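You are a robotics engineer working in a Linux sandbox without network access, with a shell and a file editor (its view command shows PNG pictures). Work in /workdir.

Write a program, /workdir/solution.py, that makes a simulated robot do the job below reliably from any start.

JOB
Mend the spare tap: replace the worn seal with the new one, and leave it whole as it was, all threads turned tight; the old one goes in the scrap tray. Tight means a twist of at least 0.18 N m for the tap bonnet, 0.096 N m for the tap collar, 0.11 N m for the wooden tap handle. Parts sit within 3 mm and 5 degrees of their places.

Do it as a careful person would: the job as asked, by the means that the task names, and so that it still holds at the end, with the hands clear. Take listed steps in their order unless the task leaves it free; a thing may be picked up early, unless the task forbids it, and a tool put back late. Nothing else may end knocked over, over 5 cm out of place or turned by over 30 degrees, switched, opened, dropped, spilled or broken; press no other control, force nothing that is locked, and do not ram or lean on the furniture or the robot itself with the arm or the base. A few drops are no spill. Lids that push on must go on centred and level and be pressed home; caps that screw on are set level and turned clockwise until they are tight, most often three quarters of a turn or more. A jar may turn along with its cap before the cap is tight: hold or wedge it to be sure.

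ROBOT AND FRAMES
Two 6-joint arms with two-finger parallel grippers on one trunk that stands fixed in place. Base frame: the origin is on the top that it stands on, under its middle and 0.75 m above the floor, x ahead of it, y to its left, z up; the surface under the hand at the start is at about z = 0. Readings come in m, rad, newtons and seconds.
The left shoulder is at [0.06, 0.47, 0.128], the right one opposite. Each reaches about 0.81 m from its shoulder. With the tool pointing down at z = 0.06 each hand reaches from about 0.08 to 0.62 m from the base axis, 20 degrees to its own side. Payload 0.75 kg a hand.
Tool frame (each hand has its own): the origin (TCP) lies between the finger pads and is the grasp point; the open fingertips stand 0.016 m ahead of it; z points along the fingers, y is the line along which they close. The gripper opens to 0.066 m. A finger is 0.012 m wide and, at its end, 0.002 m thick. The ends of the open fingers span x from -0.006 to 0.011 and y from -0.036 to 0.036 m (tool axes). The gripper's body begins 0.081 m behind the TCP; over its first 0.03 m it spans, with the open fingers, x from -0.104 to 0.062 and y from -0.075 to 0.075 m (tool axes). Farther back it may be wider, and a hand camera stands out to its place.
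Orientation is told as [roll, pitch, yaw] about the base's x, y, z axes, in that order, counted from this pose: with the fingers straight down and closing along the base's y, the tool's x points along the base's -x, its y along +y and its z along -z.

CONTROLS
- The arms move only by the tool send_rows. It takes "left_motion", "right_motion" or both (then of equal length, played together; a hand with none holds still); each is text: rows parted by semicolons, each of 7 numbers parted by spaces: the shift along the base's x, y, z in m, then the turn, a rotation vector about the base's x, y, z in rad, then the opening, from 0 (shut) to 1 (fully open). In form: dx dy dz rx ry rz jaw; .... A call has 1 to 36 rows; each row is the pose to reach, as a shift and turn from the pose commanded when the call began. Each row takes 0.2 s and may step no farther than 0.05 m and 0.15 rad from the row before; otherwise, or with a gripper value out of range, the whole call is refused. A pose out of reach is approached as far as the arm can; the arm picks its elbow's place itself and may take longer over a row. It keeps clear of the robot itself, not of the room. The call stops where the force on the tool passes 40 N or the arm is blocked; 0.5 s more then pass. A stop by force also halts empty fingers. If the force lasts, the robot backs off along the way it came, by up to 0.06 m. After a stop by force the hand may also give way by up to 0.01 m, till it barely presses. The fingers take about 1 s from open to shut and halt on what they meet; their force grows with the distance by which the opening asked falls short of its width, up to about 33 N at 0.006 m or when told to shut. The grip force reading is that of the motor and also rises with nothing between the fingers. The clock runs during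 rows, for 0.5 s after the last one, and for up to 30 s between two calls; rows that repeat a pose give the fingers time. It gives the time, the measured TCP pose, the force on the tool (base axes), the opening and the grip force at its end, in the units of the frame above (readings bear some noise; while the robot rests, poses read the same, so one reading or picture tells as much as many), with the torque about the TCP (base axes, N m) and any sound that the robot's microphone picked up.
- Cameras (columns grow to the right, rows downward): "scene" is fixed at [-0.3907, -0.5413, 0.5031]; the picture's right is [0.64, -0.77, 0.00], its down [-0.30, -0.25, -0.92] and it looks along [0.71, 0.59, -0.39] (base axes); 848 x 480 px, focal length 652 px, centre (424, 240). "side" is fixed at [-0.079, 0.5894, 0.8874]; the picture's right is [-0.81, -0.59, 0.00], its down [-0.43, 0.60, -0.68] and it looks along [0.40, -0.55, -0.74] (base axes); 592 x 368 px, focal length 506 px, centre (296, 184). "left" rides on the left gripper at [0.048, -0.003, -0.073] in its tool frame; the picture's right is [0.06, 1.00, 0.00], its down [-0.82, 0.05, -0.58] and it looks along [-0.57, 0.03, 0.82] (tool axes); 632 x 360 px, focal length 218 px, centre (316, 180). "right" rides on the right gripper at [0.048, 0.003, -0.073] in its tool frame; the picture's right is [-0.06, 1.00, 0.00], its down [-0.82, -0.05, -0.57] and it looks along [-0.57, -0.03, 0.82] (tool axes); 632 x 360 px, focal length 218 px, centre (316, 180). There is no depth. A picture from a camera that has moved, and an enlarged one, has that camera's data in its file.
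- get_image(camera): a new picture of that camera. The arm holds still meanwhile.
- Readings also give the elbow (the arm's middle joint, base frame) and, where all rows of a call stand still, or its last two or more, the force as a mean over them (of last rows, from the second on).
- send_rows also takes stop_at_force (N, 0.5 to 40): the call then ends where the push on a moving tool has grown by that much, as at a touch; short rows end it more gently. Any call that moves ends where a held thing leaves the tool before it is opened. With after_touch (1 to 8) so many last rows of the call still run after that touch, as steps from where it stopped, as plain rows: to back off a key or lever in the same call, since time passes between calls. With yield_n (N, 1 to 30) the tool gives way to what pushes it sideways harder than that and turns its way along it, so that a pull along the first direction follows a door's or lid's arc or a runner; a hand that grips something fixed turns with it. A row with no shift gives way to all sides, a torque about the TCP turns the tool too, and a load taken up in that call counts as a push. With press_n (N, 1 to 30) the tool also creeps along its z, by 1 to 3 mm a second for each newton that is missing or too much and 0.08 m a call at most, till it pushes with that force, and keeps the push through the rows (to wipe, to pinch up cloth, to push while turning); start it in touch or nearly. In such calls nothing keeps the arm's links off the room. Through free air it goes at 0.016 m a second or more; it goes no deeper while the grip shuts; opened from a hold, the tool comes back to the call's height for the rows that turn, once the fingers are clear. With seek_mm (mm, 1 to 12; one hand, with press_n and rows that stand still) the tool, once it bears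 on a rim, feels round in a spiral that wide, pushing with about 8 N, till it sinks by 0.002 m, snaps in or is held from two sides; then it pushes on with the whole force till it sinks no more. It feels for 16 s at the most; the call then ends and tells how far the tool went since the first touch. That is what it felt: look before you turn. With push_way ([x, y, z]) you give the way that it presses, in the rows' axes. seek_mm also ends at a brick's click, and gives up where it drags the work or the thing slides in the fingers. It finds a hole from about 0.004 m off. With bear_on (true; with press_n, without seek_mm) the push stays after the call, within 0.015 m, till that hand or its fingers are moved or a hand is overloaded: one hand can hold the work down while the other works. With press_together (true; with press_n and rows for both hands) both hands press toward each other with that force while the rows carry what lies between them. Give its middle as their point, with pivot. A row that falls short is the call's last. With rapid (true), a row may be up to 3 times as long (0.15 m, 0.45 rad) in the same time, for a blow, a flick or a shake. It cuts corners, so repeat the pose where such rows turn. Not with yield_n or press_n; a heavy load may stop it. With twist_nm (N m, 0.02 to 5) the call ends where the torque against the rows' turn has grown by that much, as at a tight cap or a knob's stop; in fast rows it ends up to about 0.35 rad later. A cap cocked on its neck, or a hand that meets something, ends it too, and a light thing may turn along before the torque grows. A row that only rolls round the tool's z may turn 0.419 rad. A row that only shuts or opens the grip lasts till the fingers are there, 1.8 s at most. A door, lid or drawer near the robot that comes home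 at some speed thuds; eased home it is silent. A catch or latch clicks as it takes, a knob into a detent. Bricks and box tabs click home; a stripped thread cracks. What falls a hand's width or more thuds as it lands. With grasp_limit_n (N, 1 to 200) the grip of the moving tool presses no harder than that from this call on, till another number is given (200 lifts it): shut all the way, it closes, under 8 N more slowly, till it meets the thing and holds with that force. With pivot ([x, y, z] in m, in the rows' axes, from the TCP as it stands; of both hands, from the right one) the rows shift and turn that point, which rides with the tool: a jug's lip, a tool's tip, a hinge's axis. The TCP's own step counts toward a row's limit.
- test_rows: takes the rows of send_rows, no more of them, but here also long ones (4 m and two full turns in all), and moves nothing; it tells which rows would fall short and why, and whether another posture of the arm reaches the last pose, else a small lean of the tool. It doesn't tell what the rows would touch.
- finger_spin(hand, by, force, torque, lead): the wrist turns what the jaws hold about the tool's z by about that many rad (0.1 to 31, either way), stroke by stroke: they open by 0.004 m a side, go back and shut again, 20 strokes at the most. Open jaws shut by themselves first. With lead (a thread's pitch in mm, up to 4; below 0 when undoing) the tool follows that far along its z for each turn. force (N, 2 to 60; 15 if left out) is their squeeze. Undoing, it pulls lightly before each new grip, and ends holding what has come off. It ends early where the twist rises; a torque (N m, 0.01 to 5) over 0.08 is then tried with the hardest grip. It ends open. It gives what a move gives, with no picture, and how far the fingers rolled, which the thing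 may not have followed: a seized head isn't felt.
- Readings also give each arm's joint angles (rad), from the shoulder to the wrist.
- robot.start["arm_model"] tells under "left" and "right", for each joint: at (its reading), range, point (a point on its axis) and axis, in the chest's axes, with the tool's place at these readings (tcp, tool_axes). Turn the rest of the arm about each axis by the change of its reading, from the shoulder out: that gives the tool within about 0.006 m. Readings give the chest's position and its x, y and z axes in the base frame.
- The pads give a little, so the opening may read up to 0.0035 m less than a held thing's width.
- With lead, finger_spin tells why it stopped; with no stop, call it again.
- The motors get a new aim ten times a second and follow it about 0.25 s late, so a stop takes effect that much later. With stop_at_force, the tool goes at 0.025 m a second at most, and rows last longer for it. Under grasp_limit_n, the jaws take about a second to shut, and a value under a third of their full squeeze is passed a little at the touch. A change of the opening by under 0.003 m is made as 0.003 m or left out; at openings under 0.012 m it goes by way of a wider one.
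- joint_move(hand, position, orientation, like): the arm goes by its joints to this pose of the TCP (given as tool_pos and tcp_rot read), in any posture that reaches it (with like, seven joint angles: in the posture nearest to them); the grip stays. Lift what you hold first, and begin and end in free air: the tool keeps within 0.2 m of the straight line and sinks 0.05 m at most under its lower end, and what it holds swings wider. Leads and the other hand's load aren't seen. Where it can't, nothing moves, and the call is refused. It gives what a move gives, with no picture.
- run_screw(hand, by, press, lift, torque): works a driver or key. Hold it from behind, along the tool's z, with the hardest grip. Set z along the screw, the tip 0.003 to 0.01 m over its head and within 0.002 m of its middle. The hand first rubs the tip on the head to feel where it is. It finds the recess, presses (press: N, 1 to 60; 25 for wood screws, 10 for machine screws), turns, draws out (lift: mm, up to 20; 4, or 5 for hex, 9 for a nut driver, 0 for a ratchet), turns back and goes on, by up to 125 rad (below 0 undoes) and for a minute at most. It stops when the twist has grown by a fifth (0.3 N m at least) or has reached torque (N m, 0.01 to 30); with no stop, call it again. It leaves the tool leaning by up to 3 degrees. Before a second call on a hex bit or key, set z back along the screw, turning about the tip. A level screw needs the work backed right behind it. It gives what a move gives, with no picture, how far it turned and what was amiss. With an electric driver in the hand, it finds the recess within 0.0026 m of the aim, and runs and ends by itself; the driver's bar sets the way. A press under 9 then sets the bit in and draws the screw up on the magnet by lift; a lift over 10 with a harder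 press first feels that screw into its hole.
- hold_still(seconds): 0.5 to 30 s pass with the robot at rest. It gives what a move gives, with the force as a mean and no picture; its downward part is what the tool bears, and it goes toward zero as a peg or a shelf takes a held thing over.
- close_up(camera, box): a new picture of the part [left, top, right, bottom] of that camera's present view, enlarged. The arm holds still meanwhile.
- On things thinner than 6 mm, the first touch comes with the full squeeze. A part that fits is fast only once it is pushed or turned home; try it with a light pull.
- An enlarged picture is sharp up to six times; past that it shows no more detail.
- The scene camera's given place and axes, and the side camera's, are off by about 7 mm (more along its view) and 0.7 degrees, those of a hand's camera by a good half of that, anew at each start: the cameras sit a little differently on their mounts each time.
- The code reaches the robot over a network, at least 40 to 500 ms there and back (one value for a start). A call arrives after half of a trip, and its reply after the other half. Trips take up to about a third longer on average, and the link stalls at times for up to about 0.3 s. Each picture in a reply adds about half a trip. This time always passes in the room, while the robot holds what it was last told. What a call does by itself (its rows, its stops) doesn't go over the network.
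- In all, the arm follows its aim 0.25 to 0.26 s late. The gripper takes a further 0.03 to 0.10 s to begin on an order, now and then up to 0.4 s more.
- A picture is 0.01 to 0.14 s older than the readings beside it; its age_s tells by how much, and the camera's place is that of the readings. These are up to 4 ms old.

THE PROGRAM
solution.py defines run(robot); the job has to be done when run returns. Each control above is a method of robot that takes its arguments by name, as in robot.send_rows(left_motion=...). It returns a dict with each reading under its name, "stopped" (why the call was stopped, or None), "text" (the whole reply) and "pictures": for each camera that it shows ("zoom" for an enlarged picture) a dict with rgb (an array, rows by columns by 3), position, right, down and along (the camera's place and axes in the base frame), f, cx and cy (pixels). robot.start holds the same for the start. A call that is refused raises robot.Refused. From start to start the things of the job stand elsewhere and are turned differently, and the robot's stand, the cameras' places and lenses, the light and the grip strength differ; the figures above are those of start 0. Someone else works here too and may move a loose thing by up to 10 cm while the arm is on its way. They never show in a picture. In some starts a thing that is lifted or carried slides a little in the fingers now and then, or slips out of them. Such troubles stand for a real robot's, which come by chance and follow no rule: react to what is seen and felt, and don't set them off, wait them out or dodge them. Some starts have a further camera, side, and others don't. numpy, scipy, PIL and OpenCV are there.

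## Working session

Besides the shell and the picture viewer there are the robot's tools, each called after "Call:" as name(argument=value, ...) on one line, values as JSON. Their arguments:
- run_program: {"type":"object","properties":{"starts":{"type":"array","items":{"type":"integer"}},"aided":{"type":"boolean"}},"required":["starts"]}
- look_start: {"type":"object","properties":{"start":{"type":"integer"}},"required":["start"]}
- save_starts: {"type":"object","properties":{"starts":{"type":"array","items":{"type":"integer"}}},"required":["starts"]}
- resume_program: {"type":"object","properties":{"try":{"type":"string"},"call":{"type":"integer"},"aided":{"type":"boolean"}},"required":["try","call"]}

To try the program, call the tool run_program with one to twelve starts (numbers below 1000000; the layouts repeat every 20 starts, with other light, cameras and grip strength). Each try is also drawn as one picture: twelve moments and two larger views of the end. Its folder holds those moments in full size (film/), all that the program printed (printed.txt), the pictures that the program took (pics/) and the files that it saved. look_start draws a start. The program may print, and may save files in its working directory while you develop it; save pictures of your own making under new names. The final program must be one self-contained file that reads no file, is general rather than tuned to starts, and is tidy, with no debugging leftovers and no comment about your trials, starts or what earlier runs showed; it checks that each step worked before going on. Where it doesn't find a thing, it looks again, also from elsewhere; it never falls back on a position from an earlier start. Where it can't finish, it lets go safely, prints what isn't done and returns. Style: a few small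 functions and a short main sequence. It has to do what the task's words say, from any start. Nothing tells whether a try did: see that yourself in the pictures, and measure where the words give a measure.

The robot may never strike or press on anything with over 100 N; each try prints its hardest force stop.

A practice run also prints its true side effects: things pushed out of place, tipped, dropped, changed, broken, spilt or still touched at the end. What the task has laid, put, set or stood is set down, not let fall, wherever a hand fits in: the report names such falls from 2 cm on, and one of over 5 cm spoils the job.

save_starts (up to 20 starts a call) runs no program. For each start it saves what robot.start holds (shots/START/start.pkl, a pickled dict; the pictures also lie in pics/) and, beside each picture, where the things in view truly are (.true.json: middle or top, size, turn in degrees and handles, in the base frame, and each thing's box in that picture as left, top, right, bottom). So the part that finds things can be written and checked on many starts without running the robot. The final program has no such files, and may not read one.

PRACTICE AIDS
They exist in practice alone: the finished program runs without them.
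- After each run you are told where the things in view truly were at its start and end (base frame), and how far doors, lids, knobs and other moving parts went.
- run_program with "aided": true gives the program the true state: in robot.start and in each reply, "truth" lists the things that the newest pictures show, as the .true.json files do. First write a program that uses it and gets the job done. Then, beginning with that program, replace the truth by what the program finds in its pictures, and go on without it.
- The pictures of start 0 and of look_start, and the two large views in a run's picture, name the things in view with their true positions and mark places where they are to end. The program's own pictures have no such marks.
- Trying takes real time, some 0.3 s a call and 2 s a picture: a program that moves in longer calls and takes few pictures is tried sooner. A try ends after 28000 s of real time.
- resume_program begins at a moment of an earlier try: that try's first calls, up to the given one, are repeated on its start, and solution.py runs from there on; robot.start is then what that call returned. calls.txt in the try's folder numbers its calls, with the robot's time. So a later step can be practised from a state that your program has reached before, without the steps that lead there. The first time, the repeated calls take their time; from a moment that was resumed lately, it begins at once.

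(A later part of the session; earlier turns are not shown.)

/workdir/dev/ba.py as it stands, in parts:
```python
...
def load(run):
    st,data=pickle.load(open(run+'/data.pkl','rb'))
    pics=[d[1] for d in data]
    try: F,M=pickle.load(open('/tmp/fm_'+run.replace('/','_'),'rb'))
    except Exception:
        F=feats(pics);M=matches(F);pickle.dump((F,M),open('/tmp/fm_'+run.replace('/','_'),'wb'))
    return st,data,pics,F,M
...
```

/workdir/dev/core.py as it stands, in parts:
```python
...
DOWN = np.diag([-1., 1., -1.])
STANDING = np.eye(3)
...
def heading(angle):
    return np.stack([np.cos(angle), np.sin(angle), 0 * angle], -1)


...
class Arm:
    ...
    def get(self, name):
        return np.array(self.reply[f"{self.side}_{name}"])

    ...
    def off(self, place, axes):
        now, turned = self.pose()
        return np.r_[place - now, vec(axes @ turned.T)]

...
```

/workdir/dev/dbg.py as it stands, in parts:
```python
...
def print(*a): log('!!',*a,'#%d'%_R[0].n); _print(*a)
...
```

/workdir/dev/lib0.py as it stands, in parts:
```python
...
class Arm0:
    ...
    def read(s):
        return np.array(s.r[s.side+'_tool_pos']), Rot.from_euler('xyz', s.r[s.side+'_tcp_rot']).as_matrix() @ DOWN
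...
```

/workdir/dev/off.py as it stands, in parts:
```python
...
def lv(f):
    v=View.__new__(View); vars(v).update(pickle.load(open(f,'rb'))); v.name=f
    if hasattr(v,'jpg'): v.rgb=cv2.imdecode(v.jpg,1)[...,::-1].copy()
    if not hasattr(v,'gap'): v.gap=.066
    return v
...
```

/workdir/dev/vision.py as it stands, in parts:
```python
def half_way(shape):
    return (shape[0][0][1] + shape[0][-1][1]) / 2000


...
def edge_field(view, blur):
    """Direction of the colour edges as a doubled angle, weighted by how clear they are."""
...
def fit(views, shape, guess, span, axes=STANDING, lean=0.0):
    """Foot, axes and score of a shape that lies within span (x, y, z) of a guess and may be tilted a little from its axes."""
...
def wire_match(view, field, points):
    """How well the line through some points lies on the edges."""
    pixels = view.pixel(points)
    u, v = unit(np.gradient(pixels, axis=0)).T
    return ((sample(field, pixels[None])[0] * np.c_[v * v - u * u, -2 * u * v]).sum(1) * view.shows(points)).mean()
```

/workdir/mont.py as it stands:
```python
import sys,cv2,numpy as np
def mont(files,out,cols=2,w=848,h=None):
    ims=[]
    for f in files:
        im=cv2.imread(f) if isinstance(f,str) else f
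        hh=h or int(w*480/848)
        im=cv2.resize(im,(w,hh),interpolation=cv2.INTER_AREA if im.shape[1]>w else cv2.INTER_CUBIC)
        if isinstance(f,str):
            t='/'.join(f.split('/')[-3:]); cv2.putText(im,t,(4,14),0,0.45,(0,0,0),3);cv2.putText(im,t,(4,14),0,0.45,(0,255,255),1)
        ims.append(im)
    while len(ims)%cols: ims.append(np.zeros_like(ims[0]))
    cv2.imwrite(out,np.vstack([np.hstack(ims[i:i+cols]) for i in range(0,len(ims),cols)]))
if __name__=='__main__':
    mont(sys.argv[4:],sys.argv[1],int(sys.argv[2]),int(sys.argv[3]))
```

```bash
cd /workdir && cat dev/calib.py dev/maps.py; sed -n 326,340p dev/job.py
```

```text
def features(view):
    mask = np.full(view.rgb.shape[:2], 255, np.uint8)
    cv2.fillPoly(mask, np.array([[[0, 165], [275, 110], [200, 360], [0, 360]],
                                 [[632, 155], [365, 108], [440, 360], [632, 360]]]), 0)
    sift = cv2.SIFT_create(1200, contrastThreshold=0.01, enable_precise_upscale=True)
    points, marks = sift.detectAndCompute(cv2.cvtColor(view.rgb, cv2.COLOR_RGB2GRAY), mask)
    flat = (np.array([p.pt for p in points]) - view.centre) / view.f
    return np.c_[flat, np.ones(len(flat))], np.sqrt(marks / marks.sum(1, keepdims=True))


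def pair_up(views):
    found, pairs = [features(view) for view in views], []
    for i, j in itertools.combinations(range(len(views)), 2):
        near = cv2.BFMatcher().knnMatch(found[i][1], found[j][1], k=2)
        good = np.array([(a.queryIdx, a.trainIdx) for a, b in near if a.distance < 0.7 * b.distance])
        if len(good) >= 20:
            a, b = found[i][0][good[:, 0]], found[j][0][good[:, 1]]
            _, kept = cv2.findEssentialMat(a[:, :2], b[:, :2], np.eye(3), cv2.USAC_MAGSAC, 0.999, 1 / views[i].f)
            if kept is not None and kept.sum() >= 15:
                pairs.append((i, j, a[kept.ravel() > 0], b[kept.ravel() > 0]))
    return pairs


def ray_gaps(first, second, a, b):
    a, b, base = a @ first.axes.T, b @ second.axes.T, second.place - first.place
    slopes = np.c_[(np.cross(b, base) @ first.axes)[:, :2], (np.cross(base, a) @ second.axes)[:, :2]]
    return first.f * (np.cross(a, b) @ base) / norm(slopes)


SURVEY = [(0.75, 0.36, 0.32, 0.0, 0.0, 0.0), (0.40, 0.30, 0.33, 0.45, -0.25, 0.3), (0.55, 0.18, 0.31, 0.1, -0.45, -0.6),
          (1.10, 0.18, 0.34, 0.3, 0.0, -0.2), (1.40, 0.30, 0.31, -0.3, -0.3, 0.2), (1.35, 0.46, 0.32, 0.3, -0.4, -0.7),
          (1.15, 0.43, 0.30, 0.0, 0.1, 0.0), (1.05, 0.52, 0.33, 0.5, -0.1, 0.3), (1.05, 0.34, 0.31, -0.2, -0.45, 1.1),
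          (0.80, 0.24, 0.30, -0.15, 0.2, 0.7), (0.50, 0.22, 0.36, 0.2, -0.3, 1.2), (0.55, 0.38, 0.32, 0.15, -0.1, 1.6),
          (0.80, 0.32, 0.31, 0.4, 0.25, 0.6), (0.95, 0.27, 0.31, 0.0, 0.0, 0.2)]
FINGER_EDGES = np.array([[[18.1, -24], [12.1, 0]], [[8.1, 16], [-1.3, 16]], [[-1.3, 16], [-5.8, -9]]]) / 1000
SPREAD = np.array([1e-4, .02, .02, .03, .03, .05, .005, .005, .005, .005, .005, .005, .005])


def sweep(arm):
    """Pictures of the arm's half of the table from many sides, each with the arm's Jacobian."""
    shots = []
    arm.grip(SPAN)
    for bearing, reach, z, roll, pitch, yaw in SURVEY:
        arm.go(at(arm.shoulder + reach * heading(arm.sign * bearing), z),
               rot([arm.sign * roll, pitch, 0]) @ upright(arm.sign * yaw))
        arm.look()
        shots.append((arm.picture, arm.jacobian()))
    return shots


def fingertips_seen(view, field):
    """The middles of the open fingers' ends in the tool's frame, and the pixels where a map of edges shows them."""
    shifts = np.stack(np.meshgrid(*[np.arange(-12, 12, 0.2)] * 2), -1).reshape(-1, 1, 2)
    tips, pixels = FINGERTIPS + [[0, -SPAN / 2, 0], [0, SPAN / 2, 0]], []
    for tip in tips:
        score = 0
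        for first, last in view.pixel(np.insert(FINGER_EDGES, 1, tip[1], axis=2)):
            u, v = unit(last - first)
            score = score + sample(field, np.linspace(first, last, 14)[1:-1] + shifts).sum(1) @ [v * v - u * u, -2 * u * v]
        pixels.append(view.pixel(tip) + shifts[score.argmax(), 0])
    return tips, np.array(pixels)


def calibrate(arm, shots):
    """Find the errors of the joints and of the camera's mount that make the pictures agree with each other and with the fingers."""
    pairs = pair_up([arm.view(*shot) for shot in shots])
    field = np.mean([edge_field(View(picture), 1.1) for picture, _ in shots], 0)

    def own_view():
        return View(shots[0][0], *arm.camera(np.zeros(3), np.eye(3)))

    def misfit(scaled, weight):
        arm.errors = scaled * SPREAD
        views = [arm.view(*shot) for shot in shots]
        gaps = np.concatenate([ray_gaps(views[i], views[j], a, b) for i, j, a, b in pairs]) / 0.4
        return np.r_[np.sign(gaps) * np.sqrt(np.log1p(gaps ** 2)), scaled, weight * (own_view().pixel(tips) - pixels).ravel()]

    for weight in (0, 30, 30, 30):
        tips, pixels = fingertips_seen(own_view(), field)
        arm.errors = least_squares(misfit, arm.errors / SPREAD, args=[weight]).x * SPREAD


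CELL = 0.002
GROUND = np.stack(np.meshgrid(np.arange(-0.05, 0.7, CELL), np.arange(-0.75, 0.75, CELL), indexing="ij"), -1)


def ground_map(views, z):
    """A picture from straight above of what lies at height z: the median of all views, black where unseen."""
    points, layers = np.dstack([GROUND, np.full(GROUND.shape[:2], z)]), []
    for view in views:
        rays = points - view.place
        seen = view.shows(points) & (norm(rays[..., :2]) < -1.4 * rays[..., 2])
        layers.append(np.where(seen[..., None], sample(view.rgb, view.pixel(points)), np.uint16(999)))
    layers = np.sort(layers, 0)
    count = (layers < 999).sum(0)
    return (np.take_along_axis(layers, count[None] // 2, 0)[0] * (count > 1)).astype(np.uint8)


def blurred(image, size):
    return cv2.GaussianBlur(image.astype(np.float32), (0, 0), size / CELL)


def away(place):
    return norm(GROUND - place[:2])


def under(image, points):
    """What a map shows at some places."""
    return sample(image, (points[None, :, 1::-1] - GROUND[0, 0, ::-1]) / CELL)[0]


def peaks(score, count=1, apart=0.03):
    """The places of the highest values of a map, some way apart."""
    places = []
    for _ in range(count):
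        places.append(at(GROUND.reshape(-1, 2)[score.argmax()], 0))
        score = np.where(away(places[-1]) > apart, score, -np.inf)
    return places


def tint(colours):
    """Colour without its brightness; a camera's cast only shifts it."""
    logs = np.log(colours + 10.0)
    return logs - logs.mean(-1, keepdims=True)


def table_colour(arm, ground):
    return np.median(ground[ground.any(2) & (away(arm.shoulder + [0.28, 0, 0]) < 0.15)], 0)


def bare(colours, table):
    return norm(tint(colours) - tint(table)) < 0.08


def clearance(arm, ground):
    """How far it is from each place to anything that is not bare table."""
    free = blurred(bare(ground, table_colour(arm, ground)) & ground.any(2), 0.003) > 0.5
    return cv2.distanceTransform(free.astype(np.uint8), cv2.DIST_L2, 5) * CELL


def dark_plates(arm, ground):
    """Where the tap's stand may be: broad patches, no brighter than the table and neither green nor brown."""
    table = table_colour(arm, ground)
    plate = ground.any(2) & (norm(tint(ground) - tint(table) - [0.075, -0.12, 0.045]) < 0.07) & (ground[..., 1] < 1.4 * table[1])
    return peaks(blurred(plate & (away(arm.shoulder) > 0.13), 0.045) * (away(arm.shoulder) < 0.65), 3, 0.05)


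def yellow_tray(arm, views):
    ground = ground_map(views, 0.02)
    yellow = (tint(ground) - tint(table_colour(arm, ground))) @ [0.7, 0, -0.7] > 0.42
    patches = cv2.findContours(cv2.dilate(yellow.astype(np.uint8), np.ones((3, 3))), cv2.RETR_EXTERNAL, cv2.CHAIN_APPROX_SIMPLE)[0]
    for (column, row), size, _ in map(cv2.minAreaRect, sorted(patches, key=cv2.contourArea, reverse=True)):
        if np.allclose(np.sort(size) * CELL, [0.108, 0.138], atol=0.025):
            return at(GROUND[round(row), round(column)], 0.004)
    raise Trouble("the tray is not to be seen")


def red_specks(views):
    """A map that is high at small red things, on the table or as high as a peg."""
    reds = [(ground_map(views, z) @ [1, -1.3, 0]).clip(0) for z in (0.008, 0.03)]
    return np.max([blurred(red, 0.005) - blurred(red, 0.025) for red in reds], 0)


def new_specks(before, after, size):
    """A map that is high at round things of about a size that one ground map shows and an earlier one does not."""
    old, new = (np.dstack([tint(ground), 0.4 * np.log(ground[..., 1:2] + 10.0)]) for ground in (before, after))
    change = blurred(norm(new - old) * (blurred(before.any(2) & after.any(2), 0.004) > 0.99), size)
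    xx, xy, yy = (cv2.Sobel(change, -1, *order) * (size / CELL) ** 2 for order in ((2, 0), (1, 1), (0, 2)))
    return np.tanh(4 * (-(xx + yy) / 2 - np.hypot((xx - yy) / 2, xy)))
    """Two places to look at a part from, and the one to grasp it at. The standing handle is met from the side."""
    place = grasp_place(part, foot, axes, own)
    if part is HANDLE and not lying(own):
        return place + 0.05 * at(axes[:, 0], 0) + 0.085 * UP, place + 0.05 * at(axes[:, 0], 0) + 0.03 * UP, place
    back = (STEM_TOP + 0.014 - part.seat) * UP if part in arm.stack else -0.04 * axes[:, 2]
    return place + back + 0.015 * unit(back) + 0.045 * side * axes[:, 1], place + back, place


def grasps(arm, part, foot, own):
    """The ways to take a part, with costs for what is hard for the arm, near to other things or tried before."""
    bearing, free, points = arm.bearing(foot), clearance(arm, arm.ground), obstacles(arm)
    turns, leans = np.linspace(-2.8, 2.8, 29), [-0.6, -0.4, -0.2, 0, 0.2, 0.4, 0.55, 0.7]
    if part in arm.stack:
        turns, leans = [0], np.arange(0, 0.75, 0.05) if part is WORN else [0]
    elif lying(own):
```

```bash
cd /workdir && cat dev/build.sh dev/dbg.py dev/fault.py dev/sum.sh dev/f.sh dev/sv.py dev/off.py dev/c.py dev/stances.py; ls runs | tail -30; df -h . | tail -1; nproc
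```

```text
#!/bin/bash
# build.sh [checkpoint file or -] [stop step] [extra py file]
cd /workdir; (cat dev/core.py dev/vision.py dev/calib.py dev/maps.py dev/job.py dev/dbg.py; [ -f "$1" ] && cat $1; [ -n "$2" ] && echo "STOP='$2'"; [ -f "$3" ] && cat $3) > solution.py; python3 -c "import solution"


import pickle, time, base64, zlib, traceback, sys
np.set_printoptions(precision=4, suppress=True, linewidth=200)
def log(*a):
    with open('log.txt','a') as f: _print(*a,file=f)
_print=print
def print(*a): log('!!',*a,'#%d'%_R[0].n); _print(*a)
_n=[0]; _step=['']; STATE=None; STOP=None; FAULT=None; _R=[None]; _W={}
def keep(name,v,**kw):
    _n[0]+=1
    d={k:x for k,x in vars(v).items() if k in('f','centre','place','axes','tool','gap')}; d.update(kw)
    d['jpg']=cv2.imencode('.jpg',v.rgb[...,::-1],[1,93])[1]
    pickle.dump(d,open('v%03d_%s.pkl'%(_n[0],name),'wb')); return v
def truth(r):
    return {t['name']:t for t in r.get('truth',[])}
def tl(robot,*names):
    return ' '.join('%s %s %s/%s'%(n.split()[-1] if 'seal' not in n else n.replace(' seal',''),(np.array(t.get('centre',t.get('top')))*1000).round().astype(int).tolist(),t['yaw'],t.get('tilt')) for n,t in robot.T.items() if any(n.endswith(k) for k in names))
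def who():
    f,out=sys._getframe(2),[]
    while f and f.f_code.co_name!='persist':
        if f.f_code.co_name not in('shift','go','nudge','<genexpr>','sight','g'): out.append(f.f_code.co_name)
        f=f.f_back
    return '<'.join(out[:3])
_send=Arm.send
def send(arm,rows,**kw):
    w=who()
    if FAULT: FAULT(arm,w,rows)
    try: _send(arm,rows,**kw)
    finally:
        p,R=arm.pose()
        log(' .',w,'#%d'%arm.robot.n,'p',(p*1000).round(1),'t',np.degrees(R[:2,2]).round(1),'gap %.1f'%(arm.get('finger_gap')*1000),'F',arm.get('force'),'T',arm.get('torque')[2],'q6 %.2f'%arm.wrist(),arm.stopped[:70],*[l[:60] for l in arm.reply['text'].split('\n') if 'heard' in l or 'out of reach' in l])
Arm.send=send
class Proxy:
    def __init__(s,robot,n=0): s._r,s.n,s.start,s.Refused=robot,n,robot.start,robot.Refused; s.T=truth(robot.start)
    def __getattr__(s,k):
        def f(**kw):
            s.n+=1; r=getattr(s._r,k)(**kw); s.T.update(truth(r)); s.clock=r.get('clock',0)
            with open('calls.pkl','ab') as f: pickle.dump((s.n,k,kw,{a:b for a,b in r.items() if a!='pictures'}),f)
            return r
        return f
PARTS={p.name:p for p in(WORN,SEAL,WASHER,BONNET,COLLAR,HANDLE)}
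def _slim(p): return dict(p,rgb=np.zeros((*p['rgb'].shape[:2],0),np.uint8))
def _enc(v):
    if isinstance(v,Part): return ('PART',v.name)
    if isinstance(v,np.ndarray) and v.ndim==3 and v.size>1e5: return ('IMG',cv2.imencode('.jpg',v,[1,92])[1])
    if isinstance(v,np.ndarray) and v.ndim==2 and v.size>1e5: return ('RED',np.clip(v,0,255).astype(np.uint8))
    if isinstance(v,list): return [_enc(x) for x in v]
    if isinstance(v,dict): return {_enc(k):_enc(x) for k,x in v.items()}
    return v
def _dec(v):
    if isinstance(v,tuple) and len(v)==2 and isinstance(v[0],str): return PARTS[v[1]] if v[0]=='PART' else cv2.imdecode(v[1],1) if v[0]=='IMG' else v[1].astype(np.float32)
    if isinstance(v,list): return [_dec(x) for x in v]
    if isinstance(v,dict): return {_dec(k):_dec(x) for k,x in v.items()}
    return v
def checkpoint(k,name,attempt):
    arms={}
    for arm in _W.values():
        d={a:_enc(v) for a,v in vars(arm).items() if a not in('robot','picture','reply')}
        d['picture']=_slim(arm.picture); d['reply']={a:v for a,v in arm.reply.items() if a not in('pictures','arm_model','truth','text')}; arms[arm.side]=d
    robot=_R[0]
    open('cp_%02d%s_%s_call%d.txt'%(k,'r'*attempt,name,robot.n),'w').write("STATE='%s'\n"%base64.b64encode(zlib.compress(pickle.dumps((k,attempt,arms,robot.n,{c:_slim(p) for c,p in robot.start['pictures'].items()},robot.T)))).decode())
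_k=[0,0,0]
_persist,_finish,_let_go,_pick=persist,finish,let_go,pick
def finish(arm,part):
    if _k[0]>=_k[1]: _finish(arm,part)
def let_go(arm,part):
    if sys._getframe(1).f_code.co_name=='persist': checkpoint(_k[0],_step[0],1)
    _let_go(arm,part)
def pick(arm,part):
    if _k[2]: _k[2]=0; raise Trouble('resumed')
    _pick(arm,part); log('   picked',tl(arm.robot,'stand',part.name.split()[-1]))
def persist(arm,step,part):
    _k[0]+=1
    if _k[0]<_k[1]: return True
    _step[0]=step.__name__+'_'+part.name.split()[-1]
    if _step[0]==STOP: raise SystemExit
    checkpoint(_k[0],_step[0],0)
    log('==',_step[0],'call',arm.robot.n,'t',arm.reply['clock'])
    try: return _persist(arm,step,part)
    finally: log('   truth',tl(arm.robot,'stand',part.name.split()[-1]))
_fit=fit
def fit(views,shape,guess,span,axes=np.eye(3),lean=0.0):
    p,A,sc=_fit(views,shape,guess,span,axes,lean)
    w=who()
    if len(views)<3:
        if len(views)>1: keep(_step[0],views[1],shape=shape,fit=p,fit_axes=A,guess=guess,score=sc,who=w,span=span)
        keep(_step[0],views[0],shape=shape,fit=p,fit_axes=A,guess=guess,score=sc,who=w,span=span)
        log('    fit v%03d'%_n[0],w.split('<')[0],(p*1000).round(1),'d',((p-guess)*1000).round(1),'s %.2f'%sc,'tool',(views[0].tool[1].T@(p-views[0].tool[0])*1000).round(1),np.degrees(A[:2,2]).round(1) if lean else '')
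    return p,A,sc
_take_stock=take_stock
def take_stock(arm,part):
    try: _take_stock(arm,part)
    finally: cv2.imwrite('map%d_%s.png'%(arm.robot.n,arm.side),arm.ground[...,::-1]); log('   stock',len(arm.stack),arm.tap,'facing',None if arm.facing is None else round(np.degrees(np.arctan2(arm.facing[1,0],arm.facing[0,0]))-90),tl(arm.robot,'stand',part.name))
_Worker=Worker
def Worker(robot,side,stack):
    if not STATE: arm=_Worker(robot,side,stack)
    else:
        k,attempt,arms,robot.n,cams,robot.T=pickle.loads(zlib.decompress(base64.b64decode(STATE)))
        robot.start=dict(robot.start,pictures=cams); _k[1]=k; _k[2]=attempt
        arm=_Worker.__new__(_Worker); vars(arm).update(_dec(arms[side])); arm.robot=robot; stack[:]=arm.stack; arm.stack=stack
    _W[side]=arm; return arm
_run=run
def run(robot):
    _R[0]=Proxy(robot)
    try: _run(_R[0]); log('== end',_R[0].n)
    except SystemExit: print('stopped')
    except Exception: log(traceback.format_exc()); print(traceback.format_exc()[-400:])

NEAR,ANY=0.25,0.35
_plan={}
def FAULT(arm,w,rows):
    if not arm.holds() or not w.startswith('follow') or arm.tap is None: return
    if 'rng' not in _plan: _plan['rng']=np.random.default_rng(int(arm.robot.start['pictures']['scene']['position'][0]*1e5)%9973+arm.robot.n)
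    rng=_plan['rng']; key=(_step[0],arm.attempt)
    if key not in _plan:
        u=rng.random()*(1 if arm.attempt==0 else 1e3)
        _plan[key]=['near',rng.uniform(.025,.13)] if u<NEAR else ['any',rng.uniform(.1,.7)] if u<NEAR+ANY else ['none',0]
    plan=_plan[key]; p=arm.pose()[0]; last=p
    for k,row in enumerate(rows):
        q=p+row[:3]; a,b=norm((last-arm.tap)[:2]),norm((q-arm.tap)[:2])
        if plan[0]=='any': plan[1]-=norm(q-last)
        if plan[0]=='any' and plan[1]<0 or plan[0]=='near' and (a-plan[1])*(b-plan[1])<0:
            log('!! FAULT',plan,'to tap %.3f z %.3f'%(b,q[2])); plan[0]='none'
            jaw=(arm.get('finger_gap')+0.012)/SPAN; rs=list(rows[:k+2])+[rows[min(k+1,len(rows)-1)]]
            arm.motion=lambda rows:{arm.side+'_motion':'; '.join(' '.join('%.5f'%v for v in(*r,0 if i<k else jaw)) for i,r in enumerate(rows))}
            arm.jaw=jaw
            try: _send(arm,rs)
            finally: del arm.motion
            arm.jaw=0; _send(arm,[np.zeros(6)]*3)
            return
        last=q
#!/bin/bash
# sum.sh run_dir [from pattern]
grep -E '^(!!|   stock)' /workdir/runs/$1/log.txt | awk -v p="${2:-.}" '$0~p{f=1} f' | sed -E "s/np.float64//; s/\(the readings.*\)//; s/stand \[.*\] -?[0-9.]+\/0 ([a-z])/\1/; s/FAULT \[[^]]*\]/FAULT/" | awk '{k=substr($0,1,8); if(k=="   stock"){ s=$0; sub(/\[[^]]*\] facing [-0-9]*/,"",s); if(s==last) next; last=s; print s} else print}' | cut -c1-110 | /workdir/dev/lg.sh | head -${3:-30}
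f () 
{ 
    W=150 dev/lg.sh runs/$1/log.txt | awk -v a=$2 -v b=$3 '{if(match($0,/#[0-9]+/)) n=substr($0,RSTART+1,RLENGTH-1)+0} n>=a&&n<=b' | awk '/ stance /{ if($0~/\] \[[-0-9. ]*\]$/){l=$0; next} } {if(l){print l; l=""} print}' | grep -v -E "sweep|follow|overlook|find_tap|settle<approach|slide<pick|relax" | awk '/slide</{s=$0; next} {if(s){print s; s=""} print}' | cut -c1-${4:-130}
}
# sv.py cols width run n n n [run n n]  -> /tmp/m.jpg
exec(open('/workdir/dev/off.py').read())
ims=[]
for a in sys.argv[3:]:
    if '_' in a: d=a
    else:
        lo,hi=(a.split('-')*2)[:2]
        for n in range(int(lo),int(hi)+1): ims+=[show(v) for v in lvs('/workdir/runs/%s/v%03d_*'%(d,n))]
mont(ims,'/tmp/m.jpg',int(sys.argv[1]),int(sys.argv[2]))
import glob,sys,json
for f in ('core','vision','calib','maps','job'): exec(open('/workdir/dev/%s.py'%f).read())
import pickle,time
np.set_printoptions(precision=4, suppress=True, linewidth=200)
sys.path.insert(0,'/workdir')
from mont import mont
log=print
def lv(f):
    v=View.__new__(View); vars(v).update(pickle.load(open(f,'rb'))); v.name=f
    if hasattr(v,'jpg'): v.rgb=cv2.imdecode(v.jpg,1)[...,::-1].copy()
    if not hasattr(v,'gap'): v.gap=.066
    return v
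def lvs(p): return [lv(f) for f in sorted(glob.glob(p+'.pkl'))]
def draw(v,shape,p,axes=np.eye(3),im=None,col=(255,0,255),k=1):
    if im is None: im=cv2.resize(np.ascontiguousarray(v.rgb[...,::-1]),None,fx=k,fy=k,interpolation=cv2.INTER_CUBIC)
    pts,_=outline(shape,(v.place-p)@axes)
    pts=pts[v.shows(p+pts@axes.T)]
    for u in v.pixel(p+pts@axes.T): cv2.circle(im,tuple(int(round(x*16)) for x in np.clip((u+.5)*k-.5,-1e4,1e4)),16,col,-1,cv2.LINE_AA,4)
    return im
def true0(s):
    T={}
    for f in glob.glob('/workdir/shots/%d/pics/*.true.json'%(s%20)):
        for t in json.load(open(f))['things']: T[t['name']]=t
    return T
def calls(d):
    out=[]
    with open(d+'/calls.pkl','rb') as f:
        while True:
            try: out.append(pickle.load(f))
            except EOFError: return out
def show(v):
    im=draw(v,v.shape,v.fit,v.fit_axes) if hasattr(v,'fit') else np.ascontiguousarray(v.rgb[...,::-1])
    t='/'.join(v.name.split('/')[-2:])[:-4]+(' %.2f'%v.score if hasattr(v,'score') else '')
    cv2.putText(im,t,(4,18),0,0.6,(0,0,0),4);cv2.putText(im,t,(4,18),0,0.6,(0,255,255),1);return im
class _Rb: pass
def picture(d,name):
    p=json.load(open('%s/pics/%s.json'%(d,name))); p['rgb']=cv2.imread('%s/pics/%s.png'%(d,name))[...,::-1].copy(); return p
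def sweeps(d):
    """[(arm, shots, first call)] for each sweep of a run"""
    rb=_Rb(); rb.start=pickle.load(open('/workdir/shots/0/start.pkl','rb')); rb.start=dict(rb.start,pictures={s:picture(d,'000_'+s) for s in('left','right')})
    names=sorted((f.split('/')[-1][:-5] for f in glob.glob(d+'/pics/*.json') if '/000_' not in f),key=lambda s:int(s.split('_')[0]))
    C=calls(d); out=[]; cur=[]; i=0; arms={}
    for n,k,kw,r in C:
        if k=='send_rows': last=r
        if k in('get_image','close_up'):
            name=names[i]; i+=1
            if k=='get_image':
                if cur and n!=cur[-1][0]+2: cur=[]
                cur.append((n,kw['camera'],name,last))
                if len(cur)==len(SURVEY): out.append(cur); cur=[]
    res=[]
    for cur in out:
        side=cur[0][1]; shots=[]
        if side not in arms: arms[side]=Worker(rb,side,[])
        arm=arms[side]
        for n,_,name,r in cur:
            arm.reply=r; p=picture(d,name)
            if not shots and not hasattr(arm,'m0'):
                place,axes=arm.reading(); arm.mount=arm.m0=axes.T@(p['position']-place),axes.T@camera_axes(p)
            shots.append((p,arm.jacobian()))
        res.append((arm,shots,cur[0][0],arm.get('finger_gap')))
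    return res
exec(open('/workdir/dev/off.py').read())
def dump(d,a,b,side='right'):
    for n,k,kw,r in calls(d):
        if a<=n<=b:
            if k!='send_rows': print(n,k); continue
            m=kw.get(side+'_motion','')
            print(n,'t%.1f'%r['clock'],'rows',m.count(';')+1,'p',(np.array(r[side+'_tool_pos'])*1000).round().astype(int),'gap',r[side+'_finger_gap'],'g',r[side+'_grasp_force'],'F',r[side+'_force'],(r['stopped'] or '')[:150],'|'.join(l for l in r['text'].split('\n') if 'sound' in l or 'hear' in l))
exec(open('/workdir/dev/off.py').read())
import re
def num(s): return np.array([float(x) for x in re.findall(r'-?[\d.]+',s)])
def stances(pat):
  for d in sorted(glob.glob('/workdir/runs/'+pat)):
    cur=None; T=None
    for l in open(d+'/log.txt'):
        if l.startswith('=='): part=l.split()[1]
        m=re.match(r'   stock.*stand \[.*?\] \S+ (\w+) (\[.*?\]) (\S+)/(\d+)',l)
        if m: T=num(m[2]),int(m[4])
        m=re.match(r'\s+fit v(\d+) stance (\[.*?\]) d (\[.*?\]) s (\S+) tool (\[.*?\]) *(\[.*\])?',l)
        if m and not m[6]:
            if cur: yield cur
            cur=dict(d=d,part=part,T=T,n=int(m[1]),p=num(m[2]),s=float(m[4]),ls=0,lp=None,ln=None)
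        elif m: cur.update(ls=float(m[4]),lp=num(m[2]),ln=int(m[1]))
    if cur: yield cur
if __name__=='__main__':
  import collections
  R=collections.defaultdict(list)
  for c in stances(sys.argv[1]):
    if c['T'] is None: continue
    T,t=c['T']; part=c['part'].split('_')[1]; r=60 if part=='handle' else 22
    ly=c['ls']-.1>c['s']; p=c['lp'] if ly else c['p']
    ok=norm((p-T)[:2])<r
    R[part,'lying' if ly else 'stand',('true%s'%('L' if 20<t<160 else 'S')) if ok else 'false'].append(c['ls'] if ly else c['s'])
  for k in sorted(R): print(k,sorted(R[k],reverse=k[2]=='false')[:14],len(R[k]))
027_start117
027_start118
028_start0
029_start103
030_start104
030_start111
030_start119
031_start104
031_start111
031_start119
032_start120
032_start121
032_start122
032_start123
032_start125
032_start127
032_start128
032_start129
032_start134
032_start138
033_start134
033_start140
033_start142
033_start146
033_start150
033_start152
033_start153
033_start155
033_start156
033_start157
/dev/vda        252G  7.5G   74G  10% /
2
```

```bash
cd /workdir && cp dev/job.py dev/old/job_v5.py && ls dev/old && cat > /tmp/ud.py <<'EOF'
exec(open('/workdir/dev/off.py').read())
import re,os
SH={'bonnet':([(16.7, 0), (16.7, 17), (15.8, 18), (16, 21), (15.3, 22)], [(15.3, 22), (4.75, 22),(16.7,0),(12.9,0)]),
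    'collar':([(11.7, 0), (11.7, 11), (11.25, 12)], [(11.25, 12), (4.4, 12),(11.7,0),(5.4,0)])}
out=[]
for d in sorted(glob.glob('/workdir/runs/03[0-3]_*')):
    for f in sorted(glob.glob(d+'/v*_*.pkl')):
        nm=f[:-4].split('_')[-1]
        if nm not in SH: continue
        m=pickle.load(open(f,'rb'))
        if not m.get('who','').startswith('approach') or not np.allclose(m['span'],[.005,.005,.005]) or m['fit'][2]>0.06 or abs(m['fit_axes'][2,2])<.95: continue
        n=int(os.path.basename(f)[1:].split('_')[0])
        nxt=glob.glob(d+'/v%03d_*'%(n+1))
        m2=pickle.load(open(nxt[0],'rb'))
        if not np.allclose(m2['fit'],m['fit']): continue
        views=[lv(nxt[0]),lv(f)]
        half=half_way(SH[nm]); mid=m['fit']+half*m['fit_axes'][:,2]
        r=[fit(views,SH[nm],mid-half*own[:,2],[.004,.004,.004],own) for own in (STANDING,DOWN)]
        bore=.0129 if nm=='bonnet' else .0054
        rim=r[1][0]+bore*heading(np.linspace(0,2*np.pi,60))
        w=[wire_match(v,edge_field(v,0.9),rim) for v in views]
        out.append((nm,d[-12:],n,m['score'],r[0][2],r[1][2],w,m['fit_axes'][2,2]))
for o in sorted(out,key=lambda o:(o[0],o[5]-o[4])): print(o[0],o[1],o[2],'old %.2f up %.2f down %.2f diff %.2f'%(o[3],o[4],o[5],o[5]-o[4]),np.round(o[6],2),o[7])
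EOF
time python3 /tmp/ud.py
```

```text
core.py
core_v1.py
dbg_v1.py
exp.py
job_v1.py
job_v2.py
job_v3.py
job_v4.py
job_v5.py
vision.py
bonnet 032_start127 306 old 0.70 up 0.69 down 0.36 diff -0.34 [-0.08  0.  ] 1.0
bonnet 032_start122 1134 old 0.61 up 0.61 down 0.27 diff -0.34 [0.14 0.19] 1.0
bonnet 033_start156 128 old 0.72 up 0.70 down 0.38 diff -0.33 [-0.04  0.04] 1.0
bonnet 032_start138 73 old 0.64 up 0.64 down 0.31 diff -0.33 [0.18 0.07] 1.0
bonnet 032_start127 294 old 0.69 up 0.68 down 0.36 diff -0.33 [-0.01  0.02] 1.0
bonnet 033_start134 2574 old 0.68 up 0.68 down 0.36 diff -0.32 [-0.04  0.04] 1.0
bonnet 032_start121 126 old 0.69 up 0.69 down 0.37 diff -0.31 [-0.06  0.  ] 1.0
bonnet 033_start152 132 old 0.68 up 0.66 down 0.35 diff -0.31 [-0.04  0.01] 1.0
bonnet 032_start123 256 old 0.67 up 0.67 down 0.35 diff -0.31 [-0.01  0.02] 1.0
bonnet 033_start157 1271 old 0.68 up 0.67 down 0.36 diff -0.31 [-0.02  0.04] 1.0
bonnet 031_start104 103 old 0.69 up 0.69 down 0.38 diff -0.31 [-0.04  0.03] 1.0
bonnet 033_start140 5286 old 0.69 up 0.68 down 0.37 diff -0.31 [-0.07  0.04] 1.0
bonnet 033_start134 158 old 0.67 up 0.66 down 0.36 diff -0.30 [-0.08  0.03] 1.0
bonnet 031_start119 79 old 0.66 up 0.65 down 0.35 diff -0.30 [0.01 0.06] 1.0
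bonnet 033_start156 196 old 0.67 up 0.66 down 0.37 diff -0.29 [-0.07  0.01] 1.0
bonnet 031_start111 79 old 0.67 up 0.66 down 0.37 diff -0.29 [-0.01  0.09] 1.0
bonnet 032_start128 122 old 0.65 up 0.65 down 0.36 diff -0.29 [ 0.03 -0.03] 1.0
bonnet 033_start146 369 old 0.66 up 0.64 down 0.36 diff -0.28 [-0.02  0.07] 1.0
bonnet 033_start152 58 old 0.64 up 0.63 down 0.36 diff -0.27 [0.14 0.16] 1.0
bonnet 033_start153 134 old 0.64 up 0.63 down 0.37 diff -0.26 [-0.03  0.04] 1.0
bonnet 033_start146 1275 old 0.62 up 0.61 down 0.35 diff -0.26 [0.01 0.04] 1.0
bonnet 032_start138 927 old 0.61 up 0.60 down 0.34 diff -0.25 [-0.    0.01] 1.0
bonnet 032_start123 185 old 0.59 up 0.59 down 0.35 diff -0.24 [0.17 0.14] 1.0
bonnet 033_start153 122 old 0.62 up 0.61 down 0.37 diff -0.24 [-0.    0.04] 1.0
bonnet 032_start129 161 old 0.55 up 0.54 down 0.33 diff -0.22 [-0.04  0.01] 1.0
bonnet 033_start150 1327 old 0.30 up 0.31 down 0.29 diff -0.02 [0.33 0.25] 1.0
bonnet 033_start150 2224 old 0.28 up 0.30 down 0.40 diff 0.10 [0.58 0.47] 1.0
bonnet 033_start150 172 old 0.62 up 0.50 down 0.66 diff 0.17 [0.67 0.74] -1.0
bonnet 033_start157 1097 old 0.36 up 0.34 down 0.51 diff 0.17 [0.56 0.41] 1.0
bonnet 033_start140 1759 old 0.62 up 0.45 down 0.63 diff 0.18 [0.79 0.69] -1.0
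bonnet 033_start157 1052 old 0.35 up 0.35 down 0.53 diff 0.18 [0.63 0.36] 1.0
bonnet 033_start134 1659 old 0.65 up 0.49 down 0.69 diff 0.20 [0.76 0.87] -1.0
bonnet 033_start140 948 old 0.36 up 0.37 down 0.58 diff 0.21 [0.7  0.66] 1.0
bonnet 033_start140 3594 old 0.36 up 0.37 down 0.59 diff 0.22 [0.61 0.55] 1.0
bonnet 033_start146 138 old 0.57 up 0.37 down 0.59 diff 0.22 [0.73 0.72] -1.0
bonnet 033_start140 4352 old 0.61 up 0.40 down 0.64 diff 0.24 [0.79 0.86] -1.0
bonnet 033_start140 1006 old 0.33 up 0.34 down 0.62 diff 0.28 [0.62 0.58] 1.0
collar 033_start146 116 old 0.73 up 0.72 down 0.53 diff -0.20 [0.06 0.04] 1.0
collar 033_start153 157 old 0.78 up 0.77 down 0.59 diff -0.18 [0.16 0.18] 1.0
collar 032_start128 98 old 0.70 up 0.71 down 0.53 diff -0.18 [0.17 0.1 ] 1.0
collar 033_start146 1286 old 0.72 up 0.71 down 0.54 diff -0.17 [0.07 0.15] 1.0
collar 033_start140 5303 old 0.73 up 0.72 down 0.55 diff -0.17 [0.06 0.13] 1.0
collar 033_start146 105 old 0.71 up 0.69 down 0.52 diff -0.17 [0.03 0.09] 1.0
collar 031_start104 114 old 0.73 up 0.73 down 0.56 diff -0.16 [0.06 0.1 ] 1.0
collar 032_start121 137 old 0.76 up 0.74 down 0.58 diff -0.16 [0.02 0.13] 1.0
collar 033_start140 5362 old 0.72 up 0.71 down 0.55 diff -0.16 [0.06 0.05] 1.0
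collar 033_start152 143 old 0.73 up 0.72 down 0.56 diff -0.16 [0.05 0.03] 1.0
collar 033_start153 163 old 0.72 up 0.71 down 0.55 diff -0.16 [0.07 0.02] 1.0
collar 033_start157 1283 old 0.68 up 0.67 down 0.51 diff -0.16 [0.12 0.07] 1.0
collar 032_start121 149 old 0.73 up 0.73 down 0.57 diff -0.16 [0.05 0.08] 1.0
collar 033_start152 155 old 0.72 up 0.72 down 0.56 diff -0.15 [0.06 0.13] 1.0
collar 032_start127 317 old 0.75 up 0.75 down 0.59 diff -0.15 [0.04 0.11] 1.0
collar 033_start134 2586 old 0.70 up 0.69 down 0.54 diff -0.15 [0.06 0.09] 1.0
collar 031_start111 91 old 0.73 up 0.72 down 0.57 diff -0.15 [0.07 0.12] 1.0
collar 033_start134 2598 old 0.71 up 0.70 down 0.55 diff -0.15 [-0.02  0.09] 1.0
collar 033_start156 106 old 0.71 up 0.71 down 0.56 diff -0.15 [0.05 0.09] 1.0
collar 033_start156 219 old 0.69 up 0.69 down 0.54 diff -0.15 [0.03 0.1 ] 1.0
collar 031_start119 90 old 0.71 up 0.71 down 0.56 diff -0.15 [0.01 0.11] 1.0
collar 032_start123 268 old 0.69 up 0.69 down 0.54 diff -0.15 [0.04 0.18] 1.0
collar 033_start146 1298 old 0.69 up 0.68 down 0.53 diff -0.15 [0.09 0.14] 1.0
collar 033_start155 48 old 0.68 up 0.68 down 0.54 diff -0.14 [0.1  0.09] 1.0
collar 033_start156 207 old 0.70 up 0.70 down 0.56 diff -0.14 [0.03 0.15] 1.0
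collar 032_start138 50 old 0.71 up 0.69 down 0.55 diff -0.14 [0.05 0.1 ] 1.0
collar 033_start153 145 old 0.64 up 0.65 down 0.52 diff -0.12 [0.13 0.06] 1.0
collar 032_start138 938 old 0.57 up 0.57 down 0.50 diff -0.07 [0.07 0.26] 1.0
collar 033_start140 5332 old 0.71 up 0.71 down 0.66 diff -0.05 [0.4  0.62] 1.0
collar 033_start140 5315 old 0.67 up 0.68 down 0.64 diff -0.04 [0.43 0.66] 1.0
collar 033_start140 38 old 0.72 up 0.75 down 0.72 diff -0.03 [0.89 0.87] -1.0
collar 033_start140 5349 old 0.76 up 0.65 down 0.63 diff -0.01 [0.77 0.67] -1.0
collar 032_start125 313 old 0.70 up 0.52 down 0.56 diff 0.04 [0.48 0.38] -1.0
real	0m38.061s
user	0m31.877s
sys	0m4.276s
```

```bash
cd /workdir && grep -n -A6 "^def grasp_place" dev/job.py; cat > /tmp/hs.py <<'EOF'
exec(open('/workdir/dev/off.py').read())
import re,os,collections
R=collections.defaultdict(list)
for d in sorted(glob.glob('/workdir/runs/03[0-3]_*')):
    last=None
    for f in sorted(glob.glob(d+'/v*_*.pkl'),key=lambda f:int(os.path.basename(f)[1:].split('_')[0])):
        if os.path.getsize(f)==0: continue
        m=pickle.load(open(f,'rb'))
        if not m.get('who','').startswith('approach') or not np.allclose(m['span'],[.005,.005,.005]) or m['fit'][2]>0.09: continue
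        if last is not None and np.allclose(last,m['fit']): continue
        last=m['fit']
        R[os.path.basename(f)[:-4].split('_',1)[1], abs(m['fit_axes'][2,2])>.95].append((round(float(m['score']),2),d[-12:].replace('_start','/'),int(os.path.basename(f)[1:].split('_')[0])))
for k in sorted(R): print(k,len(R[k]),sorted(R[k])[:5])
EOF
time python3 /tmp/hs.py
```

```text
313:def grasp_place(part, foot, axes, own=STANDING):
314-    """Where the TCP goes to hold a part. Leaning fingers hold it with their lower corner; a lying handle by its thick end."""
315-    half, corner = half_way(part.shape), 0.0027 * np.clip(-axes[2, 0] / 0.3, -1, 1)
316-    along, height = (max(half, 2 * half - 0.018), -0.006) if lying(own) else (half, part.grasp - half)
317-    return foot + along * own[:, 2] + height * UP - axes @ (FINGERTIPS + [corner, 0, 0])
318-
319-
('mount_bonnet', np.False_) 22 [(0.11, '033/150', 6704), (0.25, '033/140', 2681), (0.31, '033/140', 3579), (0.33, '033/140', 3587), (0.39, '033/134', 2562)]
('mount_bonnet', np.True_) 26 [(0.28, '033/150', 2224), (0.3, '033/150', 1327), (0.33, '033/140', 1006), (0.36, '033/140', 3594), (0.36, '033/157', 1097)]
('mount_collar', np.False_) 2 [(0.71, '033/140', 5297), (0.71, '033/140', 5355)]
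('mount_collar', np.True_) 25 [(0.57, '032/138', 938), (0.64, '033/153', 145), (0.67, '033/140', 5315), (0.68, '033/157', 1283), (0.69, '032/123', 268)]
('mount_handle', np.False_) 6 [(0.56, '032/138', 1011), (0.58, '031/104', 239), (0.62, '033/134', 2671), (0.64, '031/104', 301), (0.74, '032/123', 394)]
('mount_handle', np.True_) 21 [(0.7, '031/111', 102), (0.7, '033/153', 174), (0.7, '033/157', 1294), (0.71, '032/123', 400), (0.71, '033/134', 2609)]
('mount_seal', np.False_) 11 [(0.18, '032/122', 2206), (0.21, '032/122', 1937), (0.27, '032/122', 1760), (0.31, '032/122', 1433), (0.71, '032/120', 434)]
('mount_seal', np.True_) 28 [(0.59, '033/150', 225), (0.59, '033/156', 168), (0.63, '032/121', 110), (0.68, '033/157', 1081), (0.7, '032/138', 902)]
('mount_washer', np.True_) 24 [(0.48, '033/156', 188), (0.55, '033/156', 176), (0.58, '033/150', 415), (0.6, '032/121', 118), (0.66, '032/127', 274)]
('park_bonnet', np.False_) 1 [(0.16, '032/125', 596)]
('park_bonnet', np.True_) 11 [(0.35, '033/157', 1052), (0.36, '033/140', 948), (0.55, '032/129', 161), (0.57, '033/146', 138), (0.59, '032/123', 185)]
('park_collar', np.False_) 2 [(0.64, '032/122', 1009), (0.65, '032/123', 162)]
('park_collar', np.True_) 8 [(0.68, '033/155', 48), (0.7, '032/125', 313), (0.7, '032/128', 98), (0.71, '032/138', 50), (0.71, '033/146', 105)]
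('park_handle', np.False_) 13 [(0.5, '032/123', 76), (0.52, '032/125', 289), (0.55, '032/122', 817), (0.55, '032/129', 77), (0.57, '032/128', 76)]
('park_handle', np.True_) 7 [(0.68, '033/155', 26), (0.73, '032/123', 90), (0.73, '033/134', 27), (0.74, '032/138', 27), (0.76, '032/121', 26)]
('park_washer', np.True_) 12 [(0.37, '032/127', 233), (0.55, '033/156', 147), (0.62, '032/138', 269), (0.64, '032/138', 388), (0.65, '033/150', 192)]
('scrap_seal', np.False_) 4 [(0.1, '033/142', 8142), (0.15, '033/142', 7245), (0.22, '033/142', 2767), (0.34, '033/142', 6348)]
('scrap_seal', np.True_) 8 [(0.41, '032/138', 674), (0.55, '033/150', 217), (0.59, '033/134', 119), (0.61, '033/134', 97), (0.64, '033/134', 108)]
real	0m4.159s
user	0m1.714s
sys	0m0.965s
```

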